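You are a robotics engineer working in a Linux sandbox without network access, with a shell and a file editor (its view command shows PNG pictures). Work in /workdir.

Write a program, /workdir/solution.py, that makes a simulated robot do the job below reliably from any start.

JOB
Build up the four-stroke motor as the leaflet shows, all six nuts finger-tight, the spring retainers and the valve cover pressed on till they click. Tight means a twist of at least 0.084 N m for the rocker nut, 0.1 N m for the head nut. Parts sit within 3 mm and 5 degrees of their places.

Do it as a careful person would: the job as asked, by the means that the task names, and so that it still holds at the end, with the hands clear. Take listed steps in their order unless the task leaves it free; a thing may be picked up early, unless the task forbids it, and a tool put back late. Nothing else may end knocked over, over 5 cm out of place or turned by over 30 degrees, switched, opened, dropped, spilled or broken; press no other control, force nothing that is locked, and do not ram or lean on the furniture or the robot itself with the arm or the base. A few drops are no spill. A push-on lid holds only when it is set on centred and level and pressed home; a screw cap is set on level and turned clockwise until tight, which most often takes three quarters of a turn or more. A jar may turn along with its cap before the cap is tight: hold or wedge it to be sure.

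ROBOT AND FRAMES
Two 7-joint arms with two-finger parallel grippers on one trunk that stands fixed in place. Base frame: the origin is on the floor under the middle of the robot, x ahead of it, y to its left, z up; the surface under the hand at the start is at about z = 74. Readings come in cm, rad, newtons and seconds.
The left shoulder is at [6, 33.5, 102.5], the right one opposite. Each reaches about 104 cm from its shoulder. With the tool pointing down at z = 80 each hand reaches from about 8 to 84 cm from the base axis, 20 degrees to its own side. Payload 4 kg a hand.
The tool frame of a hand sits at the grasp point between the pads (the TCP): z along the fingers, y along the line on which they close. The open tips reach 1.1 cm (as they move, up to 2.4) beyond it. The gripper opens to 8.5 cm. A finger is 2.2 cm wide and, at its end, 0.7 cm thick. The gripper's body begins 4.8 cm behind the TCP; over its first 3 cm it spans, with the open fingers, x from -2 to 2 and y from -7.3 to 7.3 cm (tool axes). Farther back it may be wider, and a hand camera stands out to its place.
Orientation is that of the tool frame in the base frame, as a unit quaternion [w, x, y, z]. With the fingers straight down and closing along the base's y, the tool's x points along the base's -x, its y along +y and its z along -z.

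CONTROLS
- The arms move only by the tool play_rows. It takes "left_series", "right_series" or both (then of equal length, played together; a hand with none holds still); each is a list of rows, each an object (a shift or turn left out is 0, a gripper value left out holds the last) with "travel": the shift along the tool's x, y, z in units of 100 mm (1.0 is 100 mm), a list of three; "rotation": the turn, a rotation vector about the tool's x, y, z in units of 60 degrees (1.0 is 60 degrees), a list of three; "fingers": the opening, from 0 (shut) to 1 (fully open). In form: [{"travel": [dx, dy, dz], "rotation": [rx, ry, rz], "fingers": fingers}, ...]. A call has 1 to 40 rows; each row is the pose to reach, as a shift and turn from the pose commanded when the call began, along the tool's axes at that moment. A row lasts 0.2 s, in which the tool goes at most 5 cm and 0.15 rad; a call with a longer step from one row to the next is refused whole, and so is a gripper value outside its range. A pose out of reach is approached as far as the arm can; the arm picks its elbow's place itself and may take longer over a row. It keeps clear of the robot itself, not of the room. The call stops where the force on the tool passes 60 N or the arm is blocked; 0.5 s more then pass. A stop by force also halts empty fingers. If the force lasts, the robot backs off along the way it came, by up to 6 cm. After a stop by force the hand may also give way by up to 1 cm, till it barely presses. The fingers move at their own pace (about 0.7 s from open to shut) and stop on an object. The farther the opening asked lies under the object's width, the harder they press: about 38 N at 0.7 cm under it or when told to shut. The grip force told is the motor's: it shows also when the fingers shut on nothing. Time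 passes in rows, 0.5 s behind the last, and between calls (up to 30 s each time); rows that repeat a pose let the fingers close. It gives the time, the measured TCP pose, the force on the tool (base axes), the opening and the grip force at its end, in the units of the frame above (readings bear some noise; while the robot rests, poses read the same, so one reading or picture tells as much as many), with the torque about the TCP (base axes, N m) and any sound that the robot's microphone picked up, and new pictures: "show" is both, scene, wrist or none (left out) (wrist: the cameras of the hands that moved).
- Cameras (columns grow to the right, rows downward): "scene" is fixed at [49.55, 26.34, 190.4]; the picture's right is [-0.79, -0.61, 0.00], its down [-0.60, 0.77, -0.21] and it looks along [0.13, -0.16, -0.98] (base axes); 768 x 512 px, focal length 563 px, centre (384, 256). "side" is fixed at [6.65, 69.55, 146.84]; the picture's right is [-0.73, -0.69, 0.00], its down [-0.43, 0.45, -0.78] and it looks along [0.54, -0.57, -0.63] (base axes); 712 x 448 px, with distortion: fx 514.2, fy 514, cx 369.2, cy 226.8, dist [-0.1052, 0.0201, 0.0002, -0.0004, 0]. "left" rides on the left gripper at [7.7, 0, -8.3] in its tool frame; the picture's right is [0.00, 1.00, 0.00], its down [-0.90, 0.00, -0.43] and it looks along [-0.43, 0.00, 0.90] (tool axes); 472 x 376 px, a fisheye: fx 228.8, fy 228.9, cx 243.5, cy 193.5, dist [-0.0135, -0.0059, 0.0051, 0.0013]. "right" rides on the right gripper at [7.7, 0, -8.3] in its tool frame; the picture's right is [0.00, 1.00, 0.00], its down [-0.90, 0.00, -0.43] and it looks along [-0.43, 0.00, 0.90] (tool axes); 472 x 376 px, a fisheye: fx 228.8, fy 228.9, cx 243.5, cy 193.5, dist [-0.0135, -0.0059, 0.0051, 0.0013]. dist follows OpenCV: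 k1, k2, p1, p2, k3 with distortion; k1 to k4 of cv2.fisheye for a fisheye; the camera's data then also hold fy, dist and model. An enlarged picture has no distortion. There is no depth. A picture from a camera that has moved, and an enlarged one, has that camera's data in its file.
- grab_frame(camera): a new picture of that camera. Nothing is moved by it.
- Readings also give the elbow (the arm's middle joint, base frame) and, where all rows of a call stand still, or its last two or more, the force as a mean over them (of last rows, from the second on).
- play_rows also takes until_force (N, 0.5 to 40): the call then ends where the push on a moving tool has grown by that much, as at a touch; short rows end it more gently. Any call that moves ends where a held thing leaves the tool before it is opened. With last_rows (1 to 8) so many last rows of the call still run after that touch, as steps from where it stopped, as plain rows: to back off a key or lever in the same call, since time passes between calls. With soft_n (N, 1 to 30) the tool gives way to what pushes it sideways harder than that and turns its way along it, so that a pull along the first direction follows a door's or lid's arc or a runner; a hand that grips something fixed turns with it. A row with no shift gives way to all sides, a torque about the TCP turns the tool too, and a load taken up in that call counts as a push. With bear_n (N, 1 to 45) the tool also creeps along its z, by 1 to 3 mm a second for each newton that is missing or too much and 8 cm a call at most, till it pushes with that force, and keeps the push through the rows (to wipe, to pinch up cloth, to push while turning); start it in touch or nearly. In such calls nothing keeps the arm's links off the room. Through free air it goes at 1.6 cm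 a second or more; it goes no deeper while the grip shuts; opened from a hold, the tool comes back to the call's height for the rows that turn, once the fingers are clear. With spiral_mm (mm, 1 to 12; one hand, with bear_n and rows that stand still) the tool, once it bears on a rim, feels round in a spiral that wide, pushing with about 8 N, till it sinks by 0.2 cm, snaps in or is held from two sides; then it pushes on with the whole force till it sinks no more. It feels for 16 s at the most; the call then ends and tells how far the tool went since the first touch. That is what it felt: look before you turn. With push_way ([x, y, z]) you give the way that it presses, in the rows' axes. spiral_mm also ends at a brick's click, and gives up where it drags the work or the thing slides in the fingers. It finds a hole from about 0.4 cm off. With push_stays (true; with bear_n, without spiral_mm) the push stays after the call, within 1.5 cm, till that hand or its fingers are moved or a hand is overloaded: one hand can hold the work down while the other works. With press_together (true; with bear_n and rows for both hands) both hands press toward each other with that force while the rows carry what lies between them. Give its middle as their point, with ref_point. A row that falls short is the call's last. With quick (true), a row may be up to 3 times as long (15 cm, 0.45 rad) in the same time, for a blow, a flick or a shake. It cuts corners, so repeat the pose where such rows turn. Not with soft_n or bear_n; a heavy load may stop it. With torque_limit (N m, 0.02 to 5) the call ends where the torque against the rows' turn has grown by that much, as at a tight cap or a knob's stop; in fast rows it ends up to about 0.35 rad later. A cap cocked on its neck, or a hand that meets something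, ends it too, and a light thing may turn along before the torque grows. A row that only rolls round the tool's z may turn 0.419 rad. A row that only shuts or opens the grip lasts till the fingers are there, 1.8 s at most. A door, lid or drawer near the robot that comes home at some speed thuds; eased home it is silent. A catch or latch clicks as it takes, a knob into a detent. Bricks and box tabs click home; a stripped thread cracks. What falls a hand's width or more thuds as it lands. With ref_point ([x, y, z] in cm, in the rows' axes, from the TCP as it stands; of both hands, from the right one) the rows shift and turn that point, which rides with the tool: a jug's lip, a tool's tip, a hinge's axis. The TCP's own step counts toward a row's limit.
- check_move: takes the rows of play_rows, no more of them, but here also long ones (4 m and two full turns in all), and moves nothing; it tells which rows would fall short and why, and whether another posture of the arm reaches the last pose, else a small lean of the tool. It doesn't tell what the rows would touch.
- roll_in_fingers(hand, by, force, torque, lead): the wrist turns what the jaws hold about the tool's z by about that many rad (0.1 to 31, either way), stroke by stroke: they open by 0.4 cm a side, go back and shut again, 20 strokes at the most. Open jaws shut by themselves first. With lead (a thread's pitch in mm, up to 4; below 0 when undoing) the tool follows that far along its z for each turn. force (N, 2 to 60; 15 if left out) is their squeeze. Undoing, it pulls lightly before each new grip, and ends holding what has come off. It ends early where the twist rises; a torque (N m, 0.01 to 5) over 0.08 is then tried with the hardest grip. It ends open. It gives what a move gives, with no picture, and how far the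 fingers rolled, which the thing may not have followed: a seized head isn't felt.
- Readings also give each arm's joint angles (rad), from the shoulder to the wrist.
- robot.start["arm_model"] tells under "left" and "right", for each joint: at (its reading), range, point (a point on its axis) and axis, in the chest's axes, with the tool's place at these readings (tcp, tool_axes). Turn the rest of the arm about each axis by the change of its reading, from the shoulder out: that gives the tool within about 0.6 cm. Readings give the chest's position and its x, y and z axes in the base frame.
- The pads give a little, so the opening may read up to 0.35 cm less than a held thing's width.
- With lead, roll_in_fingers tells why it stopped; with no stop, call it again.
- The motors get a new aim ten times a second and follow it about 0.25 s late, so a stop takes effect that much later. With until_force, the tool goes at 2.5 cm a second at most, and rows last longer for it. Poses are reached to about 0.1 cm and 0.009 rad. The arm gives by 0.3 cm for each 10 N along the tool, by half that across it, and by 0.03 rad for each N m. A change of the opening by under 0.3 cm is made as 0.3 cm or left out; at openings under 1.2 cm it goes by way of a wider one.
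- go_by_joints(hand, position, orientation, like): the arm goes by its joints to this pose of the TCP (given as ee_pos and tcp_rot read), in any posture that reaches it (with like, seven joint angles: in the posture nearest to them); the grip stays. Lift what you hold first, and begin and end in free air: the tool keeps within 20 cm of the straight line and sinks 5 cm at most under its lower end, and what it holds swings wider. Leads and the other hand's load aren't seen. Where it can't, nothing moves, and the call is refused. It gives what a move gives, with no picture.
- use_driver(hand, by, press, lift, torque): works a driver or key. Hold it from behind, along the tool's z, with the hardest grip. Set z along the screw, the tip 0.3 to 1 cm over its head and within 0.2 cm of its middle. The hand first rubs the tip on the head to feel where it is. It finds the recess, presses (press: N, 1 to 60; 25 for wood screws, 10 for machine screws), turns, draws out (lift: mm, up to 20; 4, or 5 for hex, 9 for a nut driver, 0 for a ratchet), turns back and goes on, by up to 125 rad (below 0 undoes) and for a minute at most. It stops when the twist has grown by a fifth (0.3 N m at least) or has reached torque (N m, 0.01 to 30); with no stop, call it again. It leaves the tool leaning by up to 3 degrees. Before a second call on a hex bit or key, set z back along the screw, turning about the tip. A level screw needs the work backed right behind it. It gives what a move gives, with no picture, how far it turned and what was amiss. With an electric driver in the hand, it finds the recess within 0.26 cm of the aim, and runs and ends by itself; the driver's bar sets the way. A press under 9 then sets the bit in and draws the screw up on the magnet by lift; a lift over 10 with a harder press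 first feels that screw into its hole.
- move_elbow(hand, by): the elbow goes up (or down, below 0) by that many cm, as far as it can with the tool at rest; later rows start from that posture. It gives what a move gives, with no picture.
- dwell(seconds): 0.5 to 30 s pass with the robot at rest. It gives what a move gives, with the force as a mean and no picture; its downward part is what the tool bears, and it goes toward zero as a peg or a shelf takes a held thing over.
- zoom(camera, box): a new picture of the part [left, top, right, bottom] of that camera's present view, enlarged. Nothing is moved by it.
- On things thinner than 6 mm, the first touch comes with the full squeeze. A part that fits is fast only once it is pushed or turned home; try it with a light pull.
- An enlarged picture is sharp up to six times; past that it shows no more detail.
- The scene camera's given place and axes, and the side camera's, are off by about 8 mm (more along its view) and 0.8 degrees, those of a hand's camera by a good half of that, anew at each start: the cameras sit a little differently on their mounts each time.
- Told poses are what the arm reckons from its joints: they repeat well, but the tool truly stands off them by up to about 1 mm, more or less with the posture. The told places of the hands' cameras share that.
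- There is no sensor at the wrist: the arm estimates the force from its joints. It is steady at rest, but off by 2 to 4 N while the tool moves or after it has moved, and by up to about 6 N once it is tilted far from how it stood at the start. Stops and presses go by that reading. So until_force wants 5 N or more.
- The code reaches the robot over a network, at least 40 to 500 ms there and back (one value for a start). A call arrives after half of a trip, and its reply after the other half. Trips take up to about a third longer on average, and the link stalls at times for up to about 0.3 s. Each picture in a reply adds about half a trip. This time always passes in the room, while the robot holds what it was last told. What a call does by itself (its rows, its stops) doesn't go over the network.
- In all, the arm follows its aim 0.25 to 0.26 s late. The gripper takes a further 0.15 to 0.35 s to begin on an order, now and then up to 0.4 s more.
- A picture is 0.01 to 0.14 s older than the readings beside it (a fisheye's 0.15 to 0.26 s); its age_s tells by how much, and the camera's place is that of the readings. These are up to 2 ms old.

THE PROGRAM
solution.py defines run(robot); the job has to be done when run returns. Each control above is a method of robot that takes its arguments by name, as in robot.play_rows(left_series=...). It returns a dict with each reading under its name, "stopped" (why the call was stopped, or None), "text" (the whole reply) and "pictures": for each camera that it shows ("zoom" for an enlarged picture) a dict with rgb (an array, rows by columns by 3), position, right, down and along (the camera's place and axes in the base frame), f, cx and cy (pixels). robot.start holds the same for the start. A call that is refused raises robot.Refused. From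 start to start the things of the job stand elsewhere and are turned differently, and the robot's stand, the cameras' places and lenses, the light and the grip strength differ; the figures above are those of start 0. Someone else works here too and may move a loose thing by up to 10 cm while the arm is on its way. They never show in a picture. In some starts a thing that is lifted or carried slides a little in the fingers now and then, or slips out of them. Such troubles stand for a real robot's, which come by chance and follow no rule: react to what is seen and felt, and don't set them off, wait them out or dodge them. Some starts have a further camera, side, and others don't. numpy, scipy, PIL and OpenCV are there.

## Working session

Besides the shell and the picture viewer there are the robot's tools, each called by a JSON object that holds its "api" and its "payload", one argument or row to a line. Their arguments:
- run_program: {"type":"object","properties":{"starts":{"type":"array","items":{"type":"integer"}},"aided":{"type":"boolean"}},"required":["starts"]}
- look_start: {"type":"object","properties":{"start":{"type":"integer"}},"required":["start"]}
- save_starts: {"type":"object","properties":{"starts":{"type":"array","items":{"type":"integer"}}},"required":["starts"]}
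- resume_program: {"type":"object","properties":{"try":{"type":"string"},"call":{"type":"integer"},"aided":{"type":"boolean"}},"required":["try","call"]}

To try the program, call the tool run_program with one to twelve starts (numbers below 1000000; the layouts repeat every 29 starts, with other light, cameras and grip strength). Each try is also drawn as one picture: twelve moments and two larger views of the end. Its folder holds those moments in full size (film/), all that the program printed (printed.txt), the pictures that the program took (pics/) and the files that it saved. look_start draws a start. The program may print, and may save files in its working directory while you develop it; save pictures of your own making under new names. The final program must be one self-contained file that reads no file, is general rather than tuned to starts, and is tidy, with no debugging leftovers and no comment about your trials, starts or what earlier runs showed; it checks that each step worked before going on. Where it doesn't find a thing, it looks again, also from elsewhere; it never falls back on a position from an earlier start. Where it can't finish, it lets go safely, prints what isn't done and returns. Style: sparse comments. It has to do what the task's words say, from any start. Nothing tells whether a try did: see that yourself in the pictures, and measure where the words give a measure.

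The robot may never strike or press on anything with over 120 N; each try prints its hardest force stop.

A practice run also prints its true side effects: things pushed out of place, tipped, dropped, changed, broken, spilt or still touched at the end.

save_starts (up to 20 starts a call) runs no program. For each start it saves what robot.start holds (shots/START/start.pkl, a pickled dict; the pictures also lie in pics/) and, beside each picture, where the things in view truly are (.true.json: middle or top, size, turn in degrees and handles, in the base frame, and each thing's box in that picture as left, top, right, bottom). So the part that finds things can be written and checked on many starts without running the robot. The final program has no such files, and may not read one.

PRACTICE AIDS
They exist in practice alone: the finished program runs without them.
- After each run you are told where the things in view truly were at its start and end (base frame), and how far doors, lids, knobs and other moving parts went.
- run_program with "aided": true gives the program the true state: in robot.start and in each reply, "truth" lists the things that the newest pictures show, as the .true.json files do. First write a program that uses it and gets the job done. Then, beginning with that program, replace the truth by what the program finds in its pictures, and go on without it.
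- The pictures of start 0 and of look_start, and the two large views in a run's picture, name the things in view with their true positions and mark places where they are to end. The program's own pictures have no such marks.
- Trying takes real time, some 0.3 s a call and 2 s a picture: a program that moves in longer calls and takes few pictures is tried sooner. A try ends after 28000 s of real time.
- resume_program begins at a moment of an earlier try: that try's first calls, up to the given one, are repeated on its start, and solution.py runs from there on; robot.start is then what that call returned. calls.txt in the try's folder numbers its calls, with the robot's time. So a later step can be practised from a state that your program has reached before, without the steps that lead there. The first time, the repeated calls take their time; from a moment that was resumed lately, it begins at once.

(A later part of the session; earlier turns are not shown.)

```bash
cd /workdir; cat src/10_geom.py src/15_shape.py src/17_kinds.py
```

```text
"""Builds up the four-stroke motor with both arms, guided by the hand cameras. Lengths in cm."""
import itertools
import re
from dataclasses import dataclass, field
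from functools import cached_property, lru_cache

import cv2
import numpy as np
from scipy import ndimage
from scipy.spatial import ConvexHull
from scipy.spatial.transform import Rotation

TABLE = 74.0
EX, EY, UP = np.eye(3)


class Trouble(Exception):
    """A step did not work out."""


# ---------------------------------------------------------------- geometry

def vec(*values):
    return np.array(values, float)


def norm(v):
    return float(np.linalg.norm(v))


def unit(v):
    return v / (np.linalg.norm(v, axis=-1, keepdims=True) + 1e-12)


def dot(a, b):
    return np.sum(a * b, axis=-1)


def turn(rotvec):
    return Rotation.from_rotvec(rotvec).as_matrix()


def rotvec(R):
    return Rotation.from_matrix(R).as_rotvec()


def tipping(a, b):
    """The shortest turn that takes direction a to direction b."""
    axis = np.cross(a, b)
    return turn(unit(axis) * np.arctan2(norm(axis), a @ b))


def about_z(angle):
    c, s = np.cos(angle), np.sin(angle)
    return np.array([[c, -s, 0], [s, c, 0], [0, 0, 1]])


def wrap(angle, period=2 * np.pi):
    return (angle + period / 2) % period - period / 2


def heading(v):
    return float(np.arctan2(v[1], v[0]))


class Pose:
    """A place and a turn, or a stack of them."""

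    def __init__(self, p=(0, 0, 0), R=None):
        self.p = np.array(p, float)
        self.R = np.eye(3) if R is None else R

    def __matmul__(self, other):
        return Pose(self(other.p), self.R @ other.R)

    def __call__(self, points):
        points = np.asarray(points, float)
        return points @ self.R.swapaxes(-1, -2) + (self.p[..., None, :] if points.ndim > 1 else self.p)

    def pick(self, index):
        return Pose(self.p[index], self.R[index])

    def inv(self):
        return Pose(-self.R.T @ self.p, self.R.T)

    def moved(self, shift):
        return Pose(self.p + shift, self.R)

    def raised(self, height):
        return self.moved(np.multiply.outer(height, UP))

    def turned(self, R, centre=None):
        centre = self.p if centre is None else centre
        return Pose(centre + R @ (self.p - centre), R @ self.R)

    @property
    def yaw(self):
        return heading(self.R[:, 0])


def stack(poses):
    return Pose([pose.p for pose in poses], np.array([pose.R for pose in poses]))


def flat(x, y, z, yaw=0.0):
    return Pose((x, y, z), about_z(yaw))


def downward(yaw, tilt=0.0):
    """Tool axes with the fingers down. At yaw 0 the camera is on the robot's side; tilt raises it."""
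    return about_z(yaw) @ np.diag([-1.0, 1.0, -1.0]) @ turn(tilt * EY)


def tip_depth(width):
    return np.sqrt(5.75 ** 2 - (width / 2 - 0.57) ** 2) - 3.3


# ---------------------------------------------------------------- shapes

def ring(r, n, x=0.0, y=0.0):
    angle = (np.arange(n) + 0.5) * 2 * np.pi / n
    return np.column_stack([x + r * np.cos(angle), y + r * np.sin(angle)])


def oblong(x0, x1, y0, y1, r=0.0):
    corners = [(x1 - r, y1 - r), (x0 + r, y1 - r), (x0 + r, y0 + r), (x1 - r, y0 + r)]
    angles = np.pi / 2 * (np.linspace(0, 1, 4) if r else vec(0))
    return np.array([(x + r * np.cos(a), y + r * np.sin(a))
                     for i, (x, y) in enumerate(corners) for a in angles + i * np.pi / 2])


def level(points, z):
    return np.column_stack([points, np.full(len(points), z)])


def pairs(x, *ys):
    return [(side * x, y) for y in ys for side in (-1, 1)]


class Shape:
    """Convex bodies, with the edges and round flanks that show on them."""

    def __init__(self, step):
        self.step, self.bodies, self.edges, self.tubes, self.balls = step, [], [], [], []

    def line(self, a, b):
        a, b = np.array(a, float), np.array(b, float)
        n = max(1, round(norm(b - a) / self.step))
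        return np.stack([a + (b - a) * (np.arange(n)[:, None] + 0.5) / n, np.tile(unit(b - a), (n, 1))], axis=1)

    def trace(self, points, closed=True):
        for a, b in zip(points, list(points[1:]) + [points[0]] * closed):
            self.edges.extend(self.line(a, b))
        return self

    def hole(self, x, y, r, *heights):
        spokes = level(ring(1, max(12, round(6.3 * r / self.step))), 0)
        self.edges += [(vec(x, y, z) + r * s, np.cross(UP, s)) for z in heights for s in spokes]
        return self

    def solid(self, *corners):
        self.bodies.append(np.vstack(corners).astype(float))
        return self

    def prism(self, polygon, z0, z1):
        low, high = level(polygon, z0), level(polygon, z1)
        if len(polygon) <= 6:
            for a, b in zip(low, high):
                self.edges.extend(self.line(a, b))
        return self.trace(low).trace(high).solid(low, high)

    def peg(self, x, y, r, z0, z1):
        self.tubes.append((vec(x, y, z0), vec(x, y, z1), r))
        return self.hole(x, y, r, z0, z1).solid(*(level(ring(r, 16 if r > 0.8 else 8, x, y), z) for z in (z0, z1)))

    def add(self, other, pose):
        self.bodies += [pose(body) for body in other.bodies]
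        self.edges += [(pose(point), pose.R @ tangent) for point, tangent in other.edges]
        self.tubes += [(pose(a), pose(b), r) for a, b, r in other.tubes]
        return self

    @cached_property
    def corners(self):
        return np.vstack(self.bodies)

    @cached_property
    def centre(self):
        return (self.corners.min(axis=0) + self.corners.max(axis=0)) / 2

    @cached_property
    def radius(self):
        return float(np.linalg.norm(self.corners - self.centre, axis=1).max())

    @cached_property
    def planes(self):
        faces = [np.unique(ConvexHull(body).equations.round(4) + 0.0, axis=0) for body in self.bodies]
        return np.float32(np.vstack(faces)), np.cumsum([0] + [len(f) for f in faces[:-1]])

    @cached_property
    def fixed_edges(self):
        return np.array(self.edges).reshape(-1, 2, 3)

    @cached_property
    def skin(self):
        """Points all over its surface, a step apart."""
        points = []
        for body in self.bodies:
            for triangle in body[ConvexHull(body).simplices]:
                n = int(np.ceil(np.linalg.norm(triangle - np.roll(triangle, 1, axis=0), axis=1).max() / self.step))
                points.append(np.array([(i, j, n - i - j) for i in range(n + 1) for j in range(n + 1 - i)]) / n @ triangle)
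        points = np.vstack(self.bodies + points)
        return points[np.unique((points / self.step).round(), axis=0, return_index=True)[1]]

    def hides(self, points, eye, skin=-0.025):
        hidden = np.zeros(len(points), bool)
        near = np.linalg.norm(np.cross(unit(points - eye), self.centre - eye), axis=1) < self.radius + 0.1
        if near.any():
            planes, first = self.planes
            height = planes[:, :3] @ np.float32(points[near].T) + planes[:, 3:] - np.float32(skin)
            fall = height - (planes @ np.float32([*eye, 1]) - np.float32(skin))[:, None] + np.float32(1e-6)
            enter = np.maximum.reduceat(np.where(fall > 0, height / fall, 0), first)
            leave = np.minimum.reduceat(np.where(fall < 0, height / fall, 1), first)
            hidden[near] = (np.maximum(enter, 0) < leave).any(axis=0)
        return hidden

    def outline(self, eye, most=2000):
        """Points and tangents of all that shows from the eye."""
        edges = [self.fixed_edges]
        for a, b, r in self.tubes:
            axis = (b - a) / norm(b - a)
            across = eye - a - axis * (axis @ (eye - a))
            if norm(across) > r + 0.15 * norm(eye - b):
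                c, across, along = r / norm(across), across / norm(across), self.line(a, b)
                aside = np.sqrt(1 - c * c) * (axis[[1, 2, 0]] * across[[2, 0, 1]] - axis[[2, 0, 1]] * across[[1, 2, 0]])
                edges += [along + np.array([r * (c * across + side * aside), 0 * UP]) for side in (-1, 1)]
        for centre, r in self.balls:
            sight, c = unit(eye - centre), r / norm(eye - centre)
            spokes = level(ring(1, max(32, int(6.3 * r / self.step))), 0) @ tipping(UP, sight).T
            edges.append(np.stack([centre + r * (c * sight + np.sqrt(1 - c * c) * spokes), np.cross(sight, spokes)], axis=1))
        edges = np.concatenate(edges)
        edges = edges[np.linspace(0, len(edges) - 1, min(len(edges), most)).astype(int)]
        edges = edges[~self.hides(edges[:, 0], eye)]
        return edges[:, 0], edges[:, 1]


ALONG_X = Pose(R=turn(np.pi / 2 * EY))
ALONG_Y = Pose(R=turn(-np.pi / 2 * EX))
UPSIDE_DOWN = Pose(R=turn(np.pi * EY))

# The motor's frame lies on the table under the block: x along its long side, y toward the push rods.
BLOCK_TOP, DECK = 9.2, 12.4
STUDS, ROD_HOLES = pairs(5.2, 3.8, -3.8), pairs(1.9, 2.6)
ROCKER_STUDS, VALVES = pairs(1.9, 0.0), pairs(1.9, -2.6)
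HEXAGON = ring(0.75, 6)
ROD_LENGTH = 11.1


def block_shape():
    shape = Shape(0.3).prism(oblong(-9.5, 9.5, -6.6, 6.6, 0.8), 0, 0.7)
    top = oblong(-6.4, 6.4, -5.2, 5.2, 1.0)
    shape.trace(level(top, BLOCK_TOP)).solid(level(top, 0.7), level(top, BLOCK_TOP))
    shape.hole(0, -1.3, 2.6, BLOCK_TOP)
    for x, y in ROD_HOLES:
        shape.hole(x, y, 0.46, BLOCK_TOP)
    for x, y in STUDS:
        shape.peg(x, y, 0.39, BLOCK_TOP, BLOCK_TOP + 3.0).peg(x, y, 0.37, BLOCK_TOP + 3.0, BLOCK_TOP + 4.0)
    for x, y in pairs(8.0, 5.0, -5.0):
        shape.solid(*(level(ring(0.8, 8, x, y), z) for z in (0.7, 1.4)))
    return shape.add(Shape(0.3).peg(0, 0, 1.9, 6.0, 6.7).peg(0, 0, 0.7, 6.7, 8.7), ALONG_X.raised(2.95))


def gasket_shape():
    shape = Shape(0.25).prism(oblong(-6.3, 6.3, -5.1, 5.1, 1.0), 0, 0.2)
    shape.hole(0, -1.3, 2.7, 0.2).hole(0, -1.3, 3.0, 0.2)
    for (x, y), r in zip(STUDS + ROD_HOLES, [0.47] * 4 + [0.6] * 2):
        shape.hole(x, y, r, 0.2)
    return shape


def valve_gear_shape(step):
    """The inner part of the head."""
    shape = Shape(step).solid(*(level(oblong(-6.4, 6.4, -5.2, 5.2, 1.0), z) for z in (0, 3.0)))
    shape.prism(oblong(-2.7, 2.7, -1.1, 1.7), 3.0, 4.25).trace(level(oblong(-2.55, 2.55, -0.95, 1.55), 4.4))
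    shape.trace(level(oblong(-3.33, 3.33, -4.0, 4.0, 0.4), 3.47))
    for wall in ((3.2, 3.5, -4.1, 4.1), (-3.5, -3.2, -4.1, 4.1), (-3.4, 3.4, 3.85, 4.15), (-3.4, 3.4, -4.15, -3.85)):
        shape.solid(level(oblong(*wall), 3.0), level(oblong(*wall), 3.47))
    for x, y in ROD_HOLES:
        shape.hole(x, y, 0.5, 3.0)
    for x, y in ROCKER_STUDS:
        shape.peg(x, y, 0.5, 4.4, 6.35).peg(x, y, 0.3, 6.35, 7.38).peg(x, y, 0.21, 7.38, 7.5)
    for x, y in VALVES:
        shape.peg(x, y, 0.6, 3.0, 3.7).peg(x, y, 0.3, 3.8, 6.35).peg(x, y, 0.21, 6.35, 6.45)
    return shape


def head_shape():
    shape, top = valve_gear_shape(0.25), oblong(-6.4, 6.4, -5.2, 5.2, 1.0)
    shape.trace(level(top, 3.0)).trace(level(top, 0))
    for x, y in STUDS:
        shape.hole(x, y, 0.47, 3.0)
    plug = Shape(0.25).peg(0, 0, 0.8, -6.0, -5.2).peg(0, 0, 0.52, -7.8, -6.0).peg(0, 0, 0.2, -8.6, -7.8)
    ports = Shape(0.25).peg(0, 0, 1.0, 6.4, 7.0).peg(0, 0, 1.0, -7.0, -6.4)
    return shape.add(plug, ALONG_Y.raised(1.5)).add(ports, ALONG_X.moved(vec(0, -1.3, 1.5)))


def stud_ends_shape():
    """The block's studs where they stand out of the head."""
    shape = Shape(0.05)
    for x, y in STUDS:
        shape.hole(x, y, 0.47, 3.0).peg(x, y, 0.38, 3.0, 3.7).hole(x, y, 0.29, 3.9)
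    return shape


def plate_shape():
    shape = Shape(0.15).prism(oblong(-2.8, 2.8, -0.9, 3.4, 0.4), 0, 0.25)
    for (x, y), r in zip(ROCKER_STUDS + ROD_HOLES, (0.58, 0.58, 0.41, 0.41)):
        shape.hole(x, y, r, 0.25)
    return shape.prism(oblong(-0.65, 0.65, 0.6, 0.9), 0.25, 1.7)


def rod_shape():
    shape, ends = Shape(0.2), (0.3 * UP, (ROD_LENGTH - 0.3) * UP)
    shape.tubes, shape.balls = [(*ends, 0.3)], [(end, 0.3) for end in ends]
    return shape.solid(*(level(ring(0.3, 12), z) for z in (0.3, ROD_LENGTH - 0.3)), [0 * UP, ROD_LENGTH * UP])


def rocker_shape():
    shape = Shape(0.15).prism(oblong(-0.85, 0.85, -3.2, 3.2, 0.3), 0, 0.25).hole(0, 0, 0.35, 0, 0.25)
    side = [(0, -3.0), (-0.6, -3.0), (-1.2, -1.0), (-1.2, 1.0), (-0.6, 3.0), (0, 3.0)]
    return shape.add(Shape(0.15).prism(side, 0.65, 0.85).prism(side, -0.85, -0.65), ALONG_X)


def cover_shape():
    shape = Shape(0.2).prism(oblong(-3.8, 3.8, -4.5, 4.5, 0.75), 0, 6.13)
    return shape.prism(oblong(-1.2, 1.2, -2.8, 2.8, 0.35), 6.2, 7.3).trace(level(oblong(-0.9, 0.9, -2.5, 2.5), 7.6))


def ball_shape(r):
    shape = Shape(0.3)
    shape.balls = [(0 * UP, r)]
    rings = [level(ring(r * np.cos(a), 24), r * np.sin(a)) for a in (-1.4, -0.7, *np.linspace(0, 1.4, 10))]
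    for pair in zip(rings, rings[1:]):
        shape.solid(*pair)
    return shape


def leaflet_shape():
    """A board that leans back by 30 degrees over its foot plate."""
    shape = Shape(0.4).trace([(0, -21, 0.2), (0, 21, 0.2)], False)
    for y in (-21, 21):
        shape.trace([(14.85, y, 25.9), (0, y, 0.2), (18, y, 0.2)], False)
    for x in np.arange(0, 14.8, 0.99):
        shape.solid([(x + dx, y, z) for y in (-21, 21) for dx in (0, 0.99) for z in (0, 0.2 + 1.732 * (x + dx))])
    return shape.solid(*(level(oblong(14.85, 18.5, -21, 21), z) for z in (0, 25.9)))


def head_nut_shape():
    return Shape(0.1).peg(0, 0, 0.85, 0, 0.15).prism(HEXAGON, 0.15, 1.6).hole(0, 0, 0.44, 0, 1.6)


def rocker_nut_shape():
    return Shape(0.1).peg(0, 0, 0.55, 0, 0.98).prism(HEXAGON, 0.98, 1.89).hole(0, 0, 0.33, 0, 1.89)


def retainer_shape():
    return Shape(0.1).peg(0, 0, 1.05, 0, 0.6).hole(0, 0, 0.9, 0.75).solid(level(ring(1.05, 16), 0.6), level(ring(0.9, 16), 0.75)).hole(0, 0, 0.33, 0, 0.75)


@lru_cache(maxsize=None)
def pads_shape(width):
    """The finger pads as the hand camera sees them."""
    shape, tip = Shape(0.2), tip_depth(width) - 0.42
    root = tip - 3.37
    for side in (-1, 1):
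        inner, rubber, outer = side * (width / 2 + vec(0, 0.15, 0.65))
        for x, y in ((1.1, outer), (1.1, rubber), (-1.1, inner)):
            shape.trace([(x, y, root + 0.1), (x, y, tip - 0.1)], False)
        for z in (root, tip):
            shape.add(Shape(0.05).trace([(1.1, rubber, z), (1.1, outer, z)], False), Pose())
        shape.solid(*(level(oblong(-1.1, 1.1, inner, outer), z) for z in (root, tip)))
    return shape


@lru_cache(maxsize=None)
def finger_shape(width):
    shape, tip = Shape(0.3), tip_depth(width)

    def section(x, y0, y1, z):
        return level(oblong(-x, x, y0, y1), z)

    for side in (-1, 1):
        inner, outer, bracket, knee, elbow = side * (width / 2 + vec(0, 0.65, 1.3, 3.05, 6.4 - 0.4 * width))
        shape.solid(section(1.1, inner, outer, tip), section(1.1, inner, outer, tip - 3.75))
        shape.solid(section(0.7, outer, bracket, tip - 0.65), section(1.35, inner, knee, tip - 4.5))
        shape.solid(section(1.35, inner, knee, tip - 4.5), section(1.9, side * 0.5, elbow, -6.0), section(1.9, side * 0.5, elbow, -8.0))
    return shape


@lru_cache(maxsize=None)
def wrist_shape():
    shape = Shape(1.2)
    for box, z0, z1 in (((-2, 2, -4.1, 4.1), -8.3, -4.8), ((-5.5, 9.8, -2.2, 2.2), -12.5, -8.0), ((0, 8, -4.6, 4.6), -18, -13)):
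        shape.solid(level(oblong(*box), z0), level(oblong(*box), z1))
    return shape.solid(level(ring(4.0, 12), -8.3), level(ring(4.8, 12), -13), level(ring(4.8, 12), -34))


# ---------------------------------------------------------------- the parts

UPRIGHT = Pose()
ON_ITS_SIDE = ALONG_X


@dataclass(eq=False)
class Grip:
    """Where the pads take a part. They close along the y of its axes and stay above the floor.

    Slant is the most that the hand may lean at the seat. Skew and sway are how far the pads may
    be turned or tipped against the part when it is only moved aside. Angles in degrees.
    """
    centre: tuple
    axes: np.ndarray
    width: float
    floor: float
    slant: float = -1
    pinch: float = 0.8
    gap: float = 1.0
    skew: float = 0
    sway: float = 0
    turning: bool = False


@dataclass(eq=False)
class Kind:
    name: str
    count: int
    colour: str
    size: float
    shape: Shape
    period: float = 2 * np.pi
    grips: tuple = ()
    laid_out: Pose = UPRIGHT
    fallen: tuple = ()

    def resting(self, attitude):
        """The pose over the table's origin in which it rests in that attitude."""
        corners = attitude(self.shape.corners)
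        middle = attitude(self.shape.centre)
        return attitude.moved(vec(-middle[0], -middle[1], attitude.p[2] - corners[:, 2].min()))

    def guesses(self, spot, attitude, grain):
        period = self.period if abs(attitude.R[2, 2]) > 0.9 else 2 * np.pi
        yaws = np.linspace(0, period, max(1, int(period * self.shape.radius / grain / 2.2)), endpoint=False)
        return [flat(spot[0], spot[1], TABLE, yaw) @ self.resting(attitude) for yaw in yaws]


@dataclass(eq=False)
class Part:
    kind: Kind
    pose: Pose
    quality: float = 0.0
    mounted: bool = False
    shifted: bool = False

    @property
    def body(self):
        return self.kind.shape, self.pose

    @property
    def centre(self):
        return self.pose(self.kind.shape.centre)


ALONG, ACROSS, ENDWAYS = np.eye(3), about_z(np.pi / 2), turn(np.pi / 2 * EX)
BLOCK = Kind("block", 1, "grey", 8.5, block_shape())
HOLDER = Kind("rod holder", 1, "pale", 3.0, Shape(0.2).prism(oblong(-3.9, 3.9, -1.8, 1.8), 0, 3.6), np.pi)
GASKET_STAND = Kind("gasket stand", 1, "pale", 5.0, Shape(0.2).prism(oblong(-4.5, 4.5, -4.5, 4.5), -1.6, -0.4))
PEG_STAND = Kind("peg stand", 1, "pale", 2.2, Shape(0.2).prism(oblong(-2.2, 2.2, -2.2, 2.2), 0, 1.2).peg(0, 0, 0.6, 1.2, 3.0), np.pi / 2)
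BALL = Kind("ball", 1, "foreign", 9.5, ball_shape(9.6), 0)
LEAFLET = Kind("leaflet", 2, "foreign", 21.0, leaflet_shape())
GASKET = Kind("gasket", 1, "green", 6.0, gasket_shape(), laid_out=UPRIGHT.raised(1.6), fallen=(UPRIGHT,), grips=(
    Grip((0, 3.14, 0.1), ALONG, 3.9, -0.3, 9, pinch=0.4, gap=0.9),
    *(Grip((x, -1.3, 0.1), ACROSS, 3.82, -0.3, 9, pinch=0.4, gap=0.9) for x in (-4.38, 4.38))))
HEAD = Kind("head", 1, "grey", 6.5, head_shape(), grips=(
    Grip((0, 0.3, 3.8), ALONG, 2.8, 3.2, 4, gap=1.4),
    Grip((0, 0.3, 4.0), ACROSS, 5.4, 3.6, 12)))
HEAD_NUT = Kind("head nut", 4, "grey", 0.85, head_nut_shape(), np.pi / 3, fallen=(ON_ITS_SIDE, UPSIDE_DOWN), grips=(
    Grip((0, 0, 1.2), ACROSS, 1.3, 0.7, 6, pinch=0.3, gap=1.1, skew=30, sway=24),
    Grip((0, 0, 1.0), ALONG, 1.5, 0.15, pinch=0.5, skew=30, sway=12, turning=True)))
PLATE = Kind("guide plate", 1, "brass", 2.7, plate_shape(), grips=(
    Grip((0, 0.75, 1.15), ALONG, 0.3, 0.5, 20, gap=1.3, skew=30, sway=12),))
ROD = Kind("push rod", 2, "grey", 1.4, rod_shape(), 0, fallen=(ON_ITS_SIDE,), grips=(
    Grip((0, 0, 10.55), ALONG, 0.6, 9.6, 45, gap=1.6),
    Grip((0, 0, 10.0), ALONG, 0.6, 8.8, 55, gap=1.4, turning=True)))
SPRING = Kind("spring", 2, "blue", 1.1, Shape(0.1).peg(0, 0, 1.0, 0, 2.4).hole(0, 0, 0.72, 0, 2.4), 0, fallen=(ON_ITS_SIDE,), grips=(
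    Grip((0, 0, 1.85), ALONG, 2.0, 1.3, 16, pinch=0.3, sway=24),
    Grip((0, 0, 1.5), ALONG, 2.0, 0.15, pinch=0.3, skew=20, sway=12, turning=True)))
RETAINER = Kind("retainer", 2, "brass", 1.05, retainer_shape(), 0, fallen=(UPSIDE_DOWN,), grips=(
    Grip((0, 0, 0.4), ALONG, 2.1, 0.2, 9, sway=6),
    Grip((0, 0, 0.4), ALONG, 2.1, 0.1, turning=True)))
ROCKER = Kind("rocker", 2, "grey", 1.9, rocker_shape(), np.pi, fallen=(ON_ITS_SIDE, UPSIDE_DOWN), grips=(
    Grip((0, 0, 0.75), ACROSS, 1.7, 0.2, 20, skew=20, sway=18),
    Grip((0, 0, 0.45), ALONG, 6.4, 0.1, turning=True)))
ROCKER_NUT = Kind("rocker nut", 2, "brass", 0.9, rocker_nut_shape(), np.pi / 3, laid_out=ON_ITS_SIDE, fallen=(UPRIGHT, UPSIDE_DOWN), grips=(
    Grip((0, 0, 1.55), ACROSS, 1.3, 1.12, 6, pinch=0.3, gap=1.1, skew=30, sway=18),
    Grip((0, 0, 1.43), ALONG, 1.5, 0.15, pinch=0.5, skew=30, sway=12, turning=True),
    Grip((0, 0, 0.95), ENDWAYS, 1.89, 0.15, pinch=0.5, skew=30, sway=18, turning=True)))
COVER = Kind("cover", 1, "red", 4.8, cover_shape(), np.pi, grips=(
    Grip((0, 0, 6.9), ACROSS, 2.4, 6.35, 25, gap=1.4),))
LARGE, SMALL = (BLOCK, HEAD, GASKET, COVER, PLATE, HOLDER, PEG_STAND), (ROCKER, SPRING, RETAINER, ROCKER_NUT, HEAD_NUT)
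```

```bash
cd /workdir; cat src/30_arm.py src/40_terrain.py
```

```text
# ---------------------------------------------------------------- one arm

UPPER, FORE, HAND = 42.1, 31.4, 31.0
SPAN = 72.6
ELBOW_UP = [-0.55, 0.35, -0.5, 1.6, 0.15, 1.3, 1.5]


def camera_pose(picture):
    axes = np.array([picture["right"], picture["down"], picture["along"]], float).T
    return Pose(picture["position"], turn(rotvec(axes)))


def between(a, b, stride=4.5, swing=0.14):
    """Poses that lead from a to b, a row apart."""
    spin = rotvec(a.R.T @ b.R)
    n = int(max(1, np.ceil(norm(b.p - a.p) / stride), np.ceil(norm(spin) / swing)))
    return [Pose(a.p + (b.p - a.p) * i / n, a.R @ turn(spin * i / n)) for i in range(1, n + 1)]


def lean(pose):
    """The turn that takes a tool from straight down to this pose's slant."""
    return rotvec(tipping(-UP, pose.R[:, 2]))


def mount_error(views):
    """How the camera sits off its given place, from pictures of the pads at several openings."""
    tool, camera = views[0].tool, views[0].pose
    sights = [(view, pads_shape(round(view.width, 2)), ()) for view in views]
    guesses = [tool.moved(depth * camera.R[:, 2]) for depth in np.linspace(-1.5, 1.5, 7)]
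    fits = []
    for _, pads in search(views[1], sights[1][1], guesses, 1.4, 0.04) + search(views[2], sights[2][1], guesses, 1.4, 0.04):
        for reach in (0.35, 0.2):
            pads = fit(sights, pads, vec(0.4, 0.4, 0.5, 0.008, 0.008, 0.008), reach=reach, pivot=tool.inv()(camera.p), prior=tool)
        fits.append((np.mean([agreement(view, shape, pads)[0] for view, shape, _ in sights]), pads))
    quality, pads = max(fits, key=lambda item: item[0])
    return quality, camera.inv() @ tool @ pads.inv() @ camera


class Arm:
    def __init__(self, robot, side):
        self.robot, self.side = robot, side
        self.sign = 1 if side == "left" else -1
        self.load, self.dropped, self.clicks = None, None, 0
        self.shoulder = np.array(robot.start["chest position"]) + robot.start["arm_model"][side]["point"][1]
        self.note(robot.start)
        self.lens = robot.start["pictures"][side]
        self.mount = self.pose.inv() @ camera_pose(self.lens)
        self.mount_error = Pose()
        self.home = Pose((40, 46 * self.sign, 106), downward(np.pi))

    def note(self, reply, aim=None):
        def reading(name):
            return np.array(reply[f"{self.side}_{name}"], float)

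        self.pose = Pose(reading("ee_pos"), Rotation.from_quat(np.roll(reading("tcp_rot"), -1)).as_matrix())
        self.force, self.width = reading("ft_force"), float(reading("grip_width"))
        self.text, self.stopped = reply["text"], reply["stopped"]
        self.aim = aim if aim and "is now the measured" not in self.text and self.is_at(aim, 1.5) else self.pose
        self.clicks += bool(re.search("heard:.*(snap|click)", self.text))
        if "left the tool" in (self.stopped or ""):
            self.stopped = None
            if self.load:
                self.dropped, self.load = self.load, None
                raise Trouble(f"the {self.dropped.part.kind.name} slipped out")

    def is_at(self, pose, within=0.3):
        return norm(pose.p - self.pose.p) < within and norm(rotvec(pose.R.T @ self.pose.R)) < 0.04

    def posture(self, pose):
        """With the elbow up: the shoulder's distance from the wrist, and the wrist's bend and roll."""
        x, y, z = np.moveaxis(pose.R, -1, 0)
        out = pose.p - HAND * z - self.shoulder
        span = np.linalg.norm(out, axis=-1, keepdims=True)
        along = np.minimum((UPPER ** 2 - FORE ** 2 + span ** 2) / (2 * span), UPPER - 0.1)
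        elbow = out * along / span + unit(UP - out * out[..., 2:] / span ** 2) * np.sqrt(UPPER ** 2 - along ** 2)
        forearm = unit(out - elbow)
        hinge = np.cross(forearm, z)
        bend = np.arccos(dot(forearm, z)) * np.sign(dot(hinge, np.cross(UP, out)))
        return span[..., 0], bend, np.arctan2(-dot(hinge, x), -dot(hinge, y))

    def within_reach(self, pose, pivot=None):
        """The pose, leant toward the shoulder about the pivot as far as the arm's length asks for."""
        axis = unit(np.cross(pose.p - self.shoulder, UP))
        for _ in range(100):
            if norm(pose.p - HAND * pose.R[:, 2] - self.shoulder) <= SPAN:
                break
            pose = pose.turned(turn(0.005 * axis), pivot)
        return pose

    def route(self, *corners, fineness=1):
        """Poses from corner to corner; the hand turns the way round that the wrist allows."""
        def yaw(pose):
            plain = heading(-(turn(lean(pose)).T @ pose.R)[:, 0])
            rough = np.pi + heading(pose.p - self.shoulder) - self.posture(pose)[2]
            return rough + wrap(plain - rough)

        path = []
        for a, b in zip(corners, corners[1:]):
            (lean_a, lean_b), (yaw_a, yaw_b) = map(lean, (a, b)), map(yaw, (a, b))
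            n = fineness * int(np.ceil(max(0.1, norm(b.p - a.p) / 4.0, np.hypot(norm(lean_b - lean_a), yaw_b - yaw_a) / 0.13)))
            path += [Pose(a.p + t * (b.p - a.p), turn(lean_a + t * (lean_b - lean_a)) @ downward(yaw_a + t * (yaw_b - yaw_a)))
                     for t in np.arange(1, n + 1) / n]
        return path

    def play(self, path, width=None, **options):
        grip = {} if width is None else {"fingers": float(np.clip(width / 8.5, 0, 1))}
        rows = [{"travel": (step.p / 10).tolist(), "rotation": (rotvec(step.R) * 3 / np.pi).tolist(), **grip}
                for step in (self.aim.inv() @ pose for pose in path)]
        reply = self.robot.play_rows(**{f"{self.side}_series": rows}, **options)
        self.note(reply, None if reply["stopped"] or "bear_n" in options else path[-1])

    def settle(self):
        for _ in range(5):
            before = self.pose
            self.note(self.robot.dwell(seconds=0.5), self.aim)
            if norm(self.pose.p - before.p) < 0.06:
                break
        if not self.is_at(self.aim, 0.12):
            self.aim = Pose(self.pose.p, self.aim.R)

    def follow(self, path, width=None):
        """Plays a path of any length, and takes it up again where the arm lags behind."""
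        goal, stalls = path[-1], 0
        while stalls < 3:
            self.play((path + [goal])[:40], width)
            if self.stopped:
                break
            if self.aim is goal:
                return
            gaps = [norm(pose.p - self.aim.p) + 10 * norm(rotvec(pose.R.T @ self.aim.R)) for pose in path[:40]]
            reached = int(np.argmin(gaps))
            stalls += reached < 38
            path = between(self.aim, path[reached])[:-1] + path[reached:]
        raise Trouble(f"the {self.side} arm did not get through")

    def move(self, pose, width=None, stride=4.5):
        self.follow(between(self.aim, pose, stride), width)

    def fingers(self, width):
        self.play([self.aim], width)

    def feel(self, pose, stride, force=6):
        """Goes toward the pose, and tells whether it met something on the way."""
        way = unit(pose.p - self.aim.p)
        for attempt in range(8):
            start, aim, path = self.pose, self.aim, between(self.aim, pose, stride)
            self.play(path[:40], until_force=force)
            if "on the row's line" in self.text:
                self.aim = Pose(aim.p + way * ((self.pose.p - aim.p) @ way), pose.R)
            if self.stopped and attempt and (self.pose.p - start.p) @ way < 0.1:
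                return True
            if not self.stopped and len(path) <= 40:
                break
        return bool((pose.p - self.pose.p) @ way > 0.13)

    def roll_left(self):
        """How much farther the wrist can turn clockwise."""
        return 2.6 - self.posture(self.aim)[2]

    def twist(self, path, torque):
        """Turns along the path till the torque has grown by that much; gives the angle that it made."""
        yaws = np.unwrap([pose.yaw for pose in [self.aim] + path])
        self.play(path, torque_limit=torque)
        return yaws[0] - yaws[1 + np.argmin([norm(rotvec(pose.R.T @ self.pose.R)) for pose in path])]

    def unfold(self, pose):
        """Goes by the joints into the elbow-up posture."""
        quaternion = np.roll(Rotation.from_matrix(pose.R).as_quat(), 1).tolist()
        self.note(self.robot.go_by_joints(hand=self.side, position=pose.p.tolist(), orientation=quaternion, like=ELBOW_UP), pose)

    def pixel(self, points):
        """Where points show in the hand camera's wide picture."""
        local = (self.pose @ self.mount @ self.mount_error).inv()(points)
        side = np.linalg.norm(local[:, :2], axis=1) + 1e-9
        angle = np.arctan2(side, local[:, 2])
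        bent = angle * np.polyval([*self.lens["dist"][::-1], 1], angle ** 2)
        return local[:, :2] * (bent / side)[:, None] * (self.lens["f"], self.lens["fy"]) + (self.lens["cx"], self.lens["cy"])

    def zoom(self, points):
        """An enlarged picture that takes in these points."""
        pixels, size = self.pixel(np.array(points, float)), vec(*self.lens["rgb"].shape[1::-1])
        low = np.clip(np.floor(pixels.min(axis=0)), 0, size - 24)
        high = np.clip(np.ceil(pixels.max(axis=0)), low + 24, size)
        picture = self.robot.zoom(camera=self.side, box=[int(v) for v in (*low, *high)])["pictures"]["zoom"]
        return View(picture["rgb"], camera_pose(picture) @ self.mount_error, picture["f"],
                    (picture["cx"] - 0.5, picture["cy"] - 0.5), self.pose, self.width)

    def look(self, centre, radius):
        axes = (self.pose @ self.mount).R.T[:2]
        return self.zoom(centre + radius * np.vstack([axes, -axes]))

    def overview(self, x, y, half):
        """A sharp picture of a square of the table."""
        centre, cross = vec(x, y, TABLE), (half / 2 + 1) * np.array([EX, -EX, EY, -EY])
        return merge([self.zoom(centre + half / 2 * vec(dx, dy, 0) + cross) for dx, dy in ((-1, -1), (-1, 1), (1, 1), (1, -1))], centre, half)

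    def calibrate(self):
        self.mount_error, views = Pose(), []
        self.settle()
        for width in (8.5, 5.0, 2.0):
            self.fingers(width)
            y = width / 2 + 1.2
            views.append(self.zoom(self.pose([(1.1, y, -2.8), (1.1, -y, -2.8), (-1.1, 0, -2.6), (1.1, 0, 3.2)])))
        quality, self.mount_error = mount_error(views)
        return quality > 0.7


# ---------------------------------------------------------------- what stands in the way

CORNER, EXTENT, CELL = vec(20, -76), vec(90, 156), 0.1
MARGINS = (0.0, 0.1, 0.3, 0.6, 1.0, 1.6)
CEILING, TRAY_HEIGHT = 29.0, 3.0


def clutter_map(views, parts):
    """Heights of all that is neither table nor one of the parts: what is left once the rays to bare wood are cut out."""
    cell, states, fixtures = 3 * CELL, [], [part for part in parts if part.kind in (BALL, LEAFLET)]
    for view in views:
        odd = np.uint8(view.mask("foreign") & ~view.cover([part.body for part in parts], 0.45))
        odd = cv2.morphologyEx(cv2.morphologyEx(odd, cv2.MORPH_OPEN, np.ones((5, 5))), cv2.MORPH_CLOSE, np.ones((13, 13)))
        unseen = view.cover([view.hand] + [part.body for part in fixtures], 0.5) | (view.rgb.max(axis=2) == 0)
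        states.append((1 + odd) * ~unseen)
    top = np.zeros((EXTENT / cell).round().astype(int), np.float32)
    solid = np.ones(top.shape, bool)
    for height in [*np.arange(0.5, 4, 0.5), *np.arange(4, CEILING + 0.1)]:
        clear, seen = np.zeros((2, *top.shape), np.uint8)
        for view, state in zip(views, states):
            first, right, below = view.pixel(level(CORNER + cell * vec((0.5, 0.5), (0.5, 1.5), (1.5, 0.5)), TABLE + height))
            layer = cv2.warpAffine(state, np.column_stack([right - first, below - first, first]), top.shape[::-1],
                                   flags=cv2.INTER_NEAREST | cv2.WARP_INVERSE_MAP)
            clear |= layer == 1
            seen += layer == 2
        spread = ndimage.binary_dilation(solid, iterations=2) & (seen > 1) & (3 < height < 14)
        solid = (solid & ((seen > 0) | (height > 0.5)) | spread) & (clear == 0)
        top[solid] = height + 0.5
    if len(fixtures) == BALL.count + LEAFLET.count:
        back = int((min(part.pose.p[0] for part in fixtures) - 4 - CORNER[0]) / cell)
        top[back:] = np.minimum(top[back:], TRAY_HEIGHT)
    return cv2.morphologyEx(top, cv2.MORPH_OPEN, np.ones((3, 3)))


class Terrain:
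    """Heights over the table, as they are and widened by each of the margins. Misses: tool poses that came to nothing."""

    def __init__(self, clutter, parts, misses):
        self.misses = misses
        height = np.int16(100 * clutter).repeat(3, axis=0).repeat(3, axis=1)
        bodies = sorted((part.pose(body) for part in parts for body in part.kind.shape.bodies), key=lambda body: body[:, 2].max())
        drawn = np.zeros_like(height)
        for body in bodies:
            outline = cv2.convexHull(np.int32(((body[:, :2] - CORNER) / CELL - 0.5)[:, ::-1] * 16))
            cv2.fillConvexPoly(drawn, outline, 100 * float(body[:, 2].max() - TABLE), shift=4)
        height = np.maximum(height, drawn)
        self.layers = [height]
        for i in range(1, round(MARGINS[-1] / CELL) + 1):
            height = cv2.dilate(height, cv2.getStructuringElement((cv2.MORPH_RECT, cv2.MORPH_CROSS)[i % 2], (3, 3)))
            if np.isclose(MARGINS, i * CELL).any():
                self.layers.append(height)

    def height(self, points, layer=0):
        cells = np.clip((points[..., :2] - CORNER) / CELL, 0, vec(*self.layers[0].shape) - 1).astype(int)
        return self.layers[layer][cells[..., 0], cells[..., 1]] / 100 + TABLE

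    def depth(self, points, layer):
        """How far the points would have to rise to be clear."""
        return np.max(self.height(points, layer) - points[..., 2], axis=-1)

    def room(self, tools, width):
        """The number of margins that the hand keeps in each of these poses; 0 where it touches."""
        fingers, wrist = finger_shape(round(width, 1)).skin, wrist_shape().skin
        room, left = np.zeros(len(tools.p), int), np.arange(len(tools.p))
        for layer in range(len(MARGINS) - 1):
            for stride in (23, 5, 1):
                for points, margin, gap in ((wrist, min(layer + 2, len(MARGINS) - 1), 0.3), (fingers, layer, 0.04)):
                    batches = np.array_split(left, len(left) * len(points) // stride // 100000 + 1)
                    left = np.concatenate([batch[self.depth(tools.pick(batch)(points[::stride]), margin) < -gap] for batch in batches])
            room[left] += 1
        return room

    def in_the_open(self, shape, pose):
        """The pose, moved to a bare place that both arms reach with ease, in all its turns."""
        distance = cv2.distanceTransform(np.uint8(self.layers[0] == 0), cv2.DIST_L2, 3) * CELL
        spots = np.array([(x, y) for x in np.arange(36, 55, 2.0) for y in np.arange(-28, 29, 2.0)])
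        room = distance[tuple(((spots - CORNER) / CELL).astype(int).T)] - shape.radius
        spot = spots[np.argmax(np.minimum(room, 7) - 0.08 * np.linalg.norm(spots - (47, 0), axis=1))]
        pose = pose.moved(vec(*(spot - pose(shape.centre)[:2]), 0))
        return [pose.turned(about_z(yaw), vec(*spot, 0)) for yaw in np.arange(24) * np.pi / 12]
```

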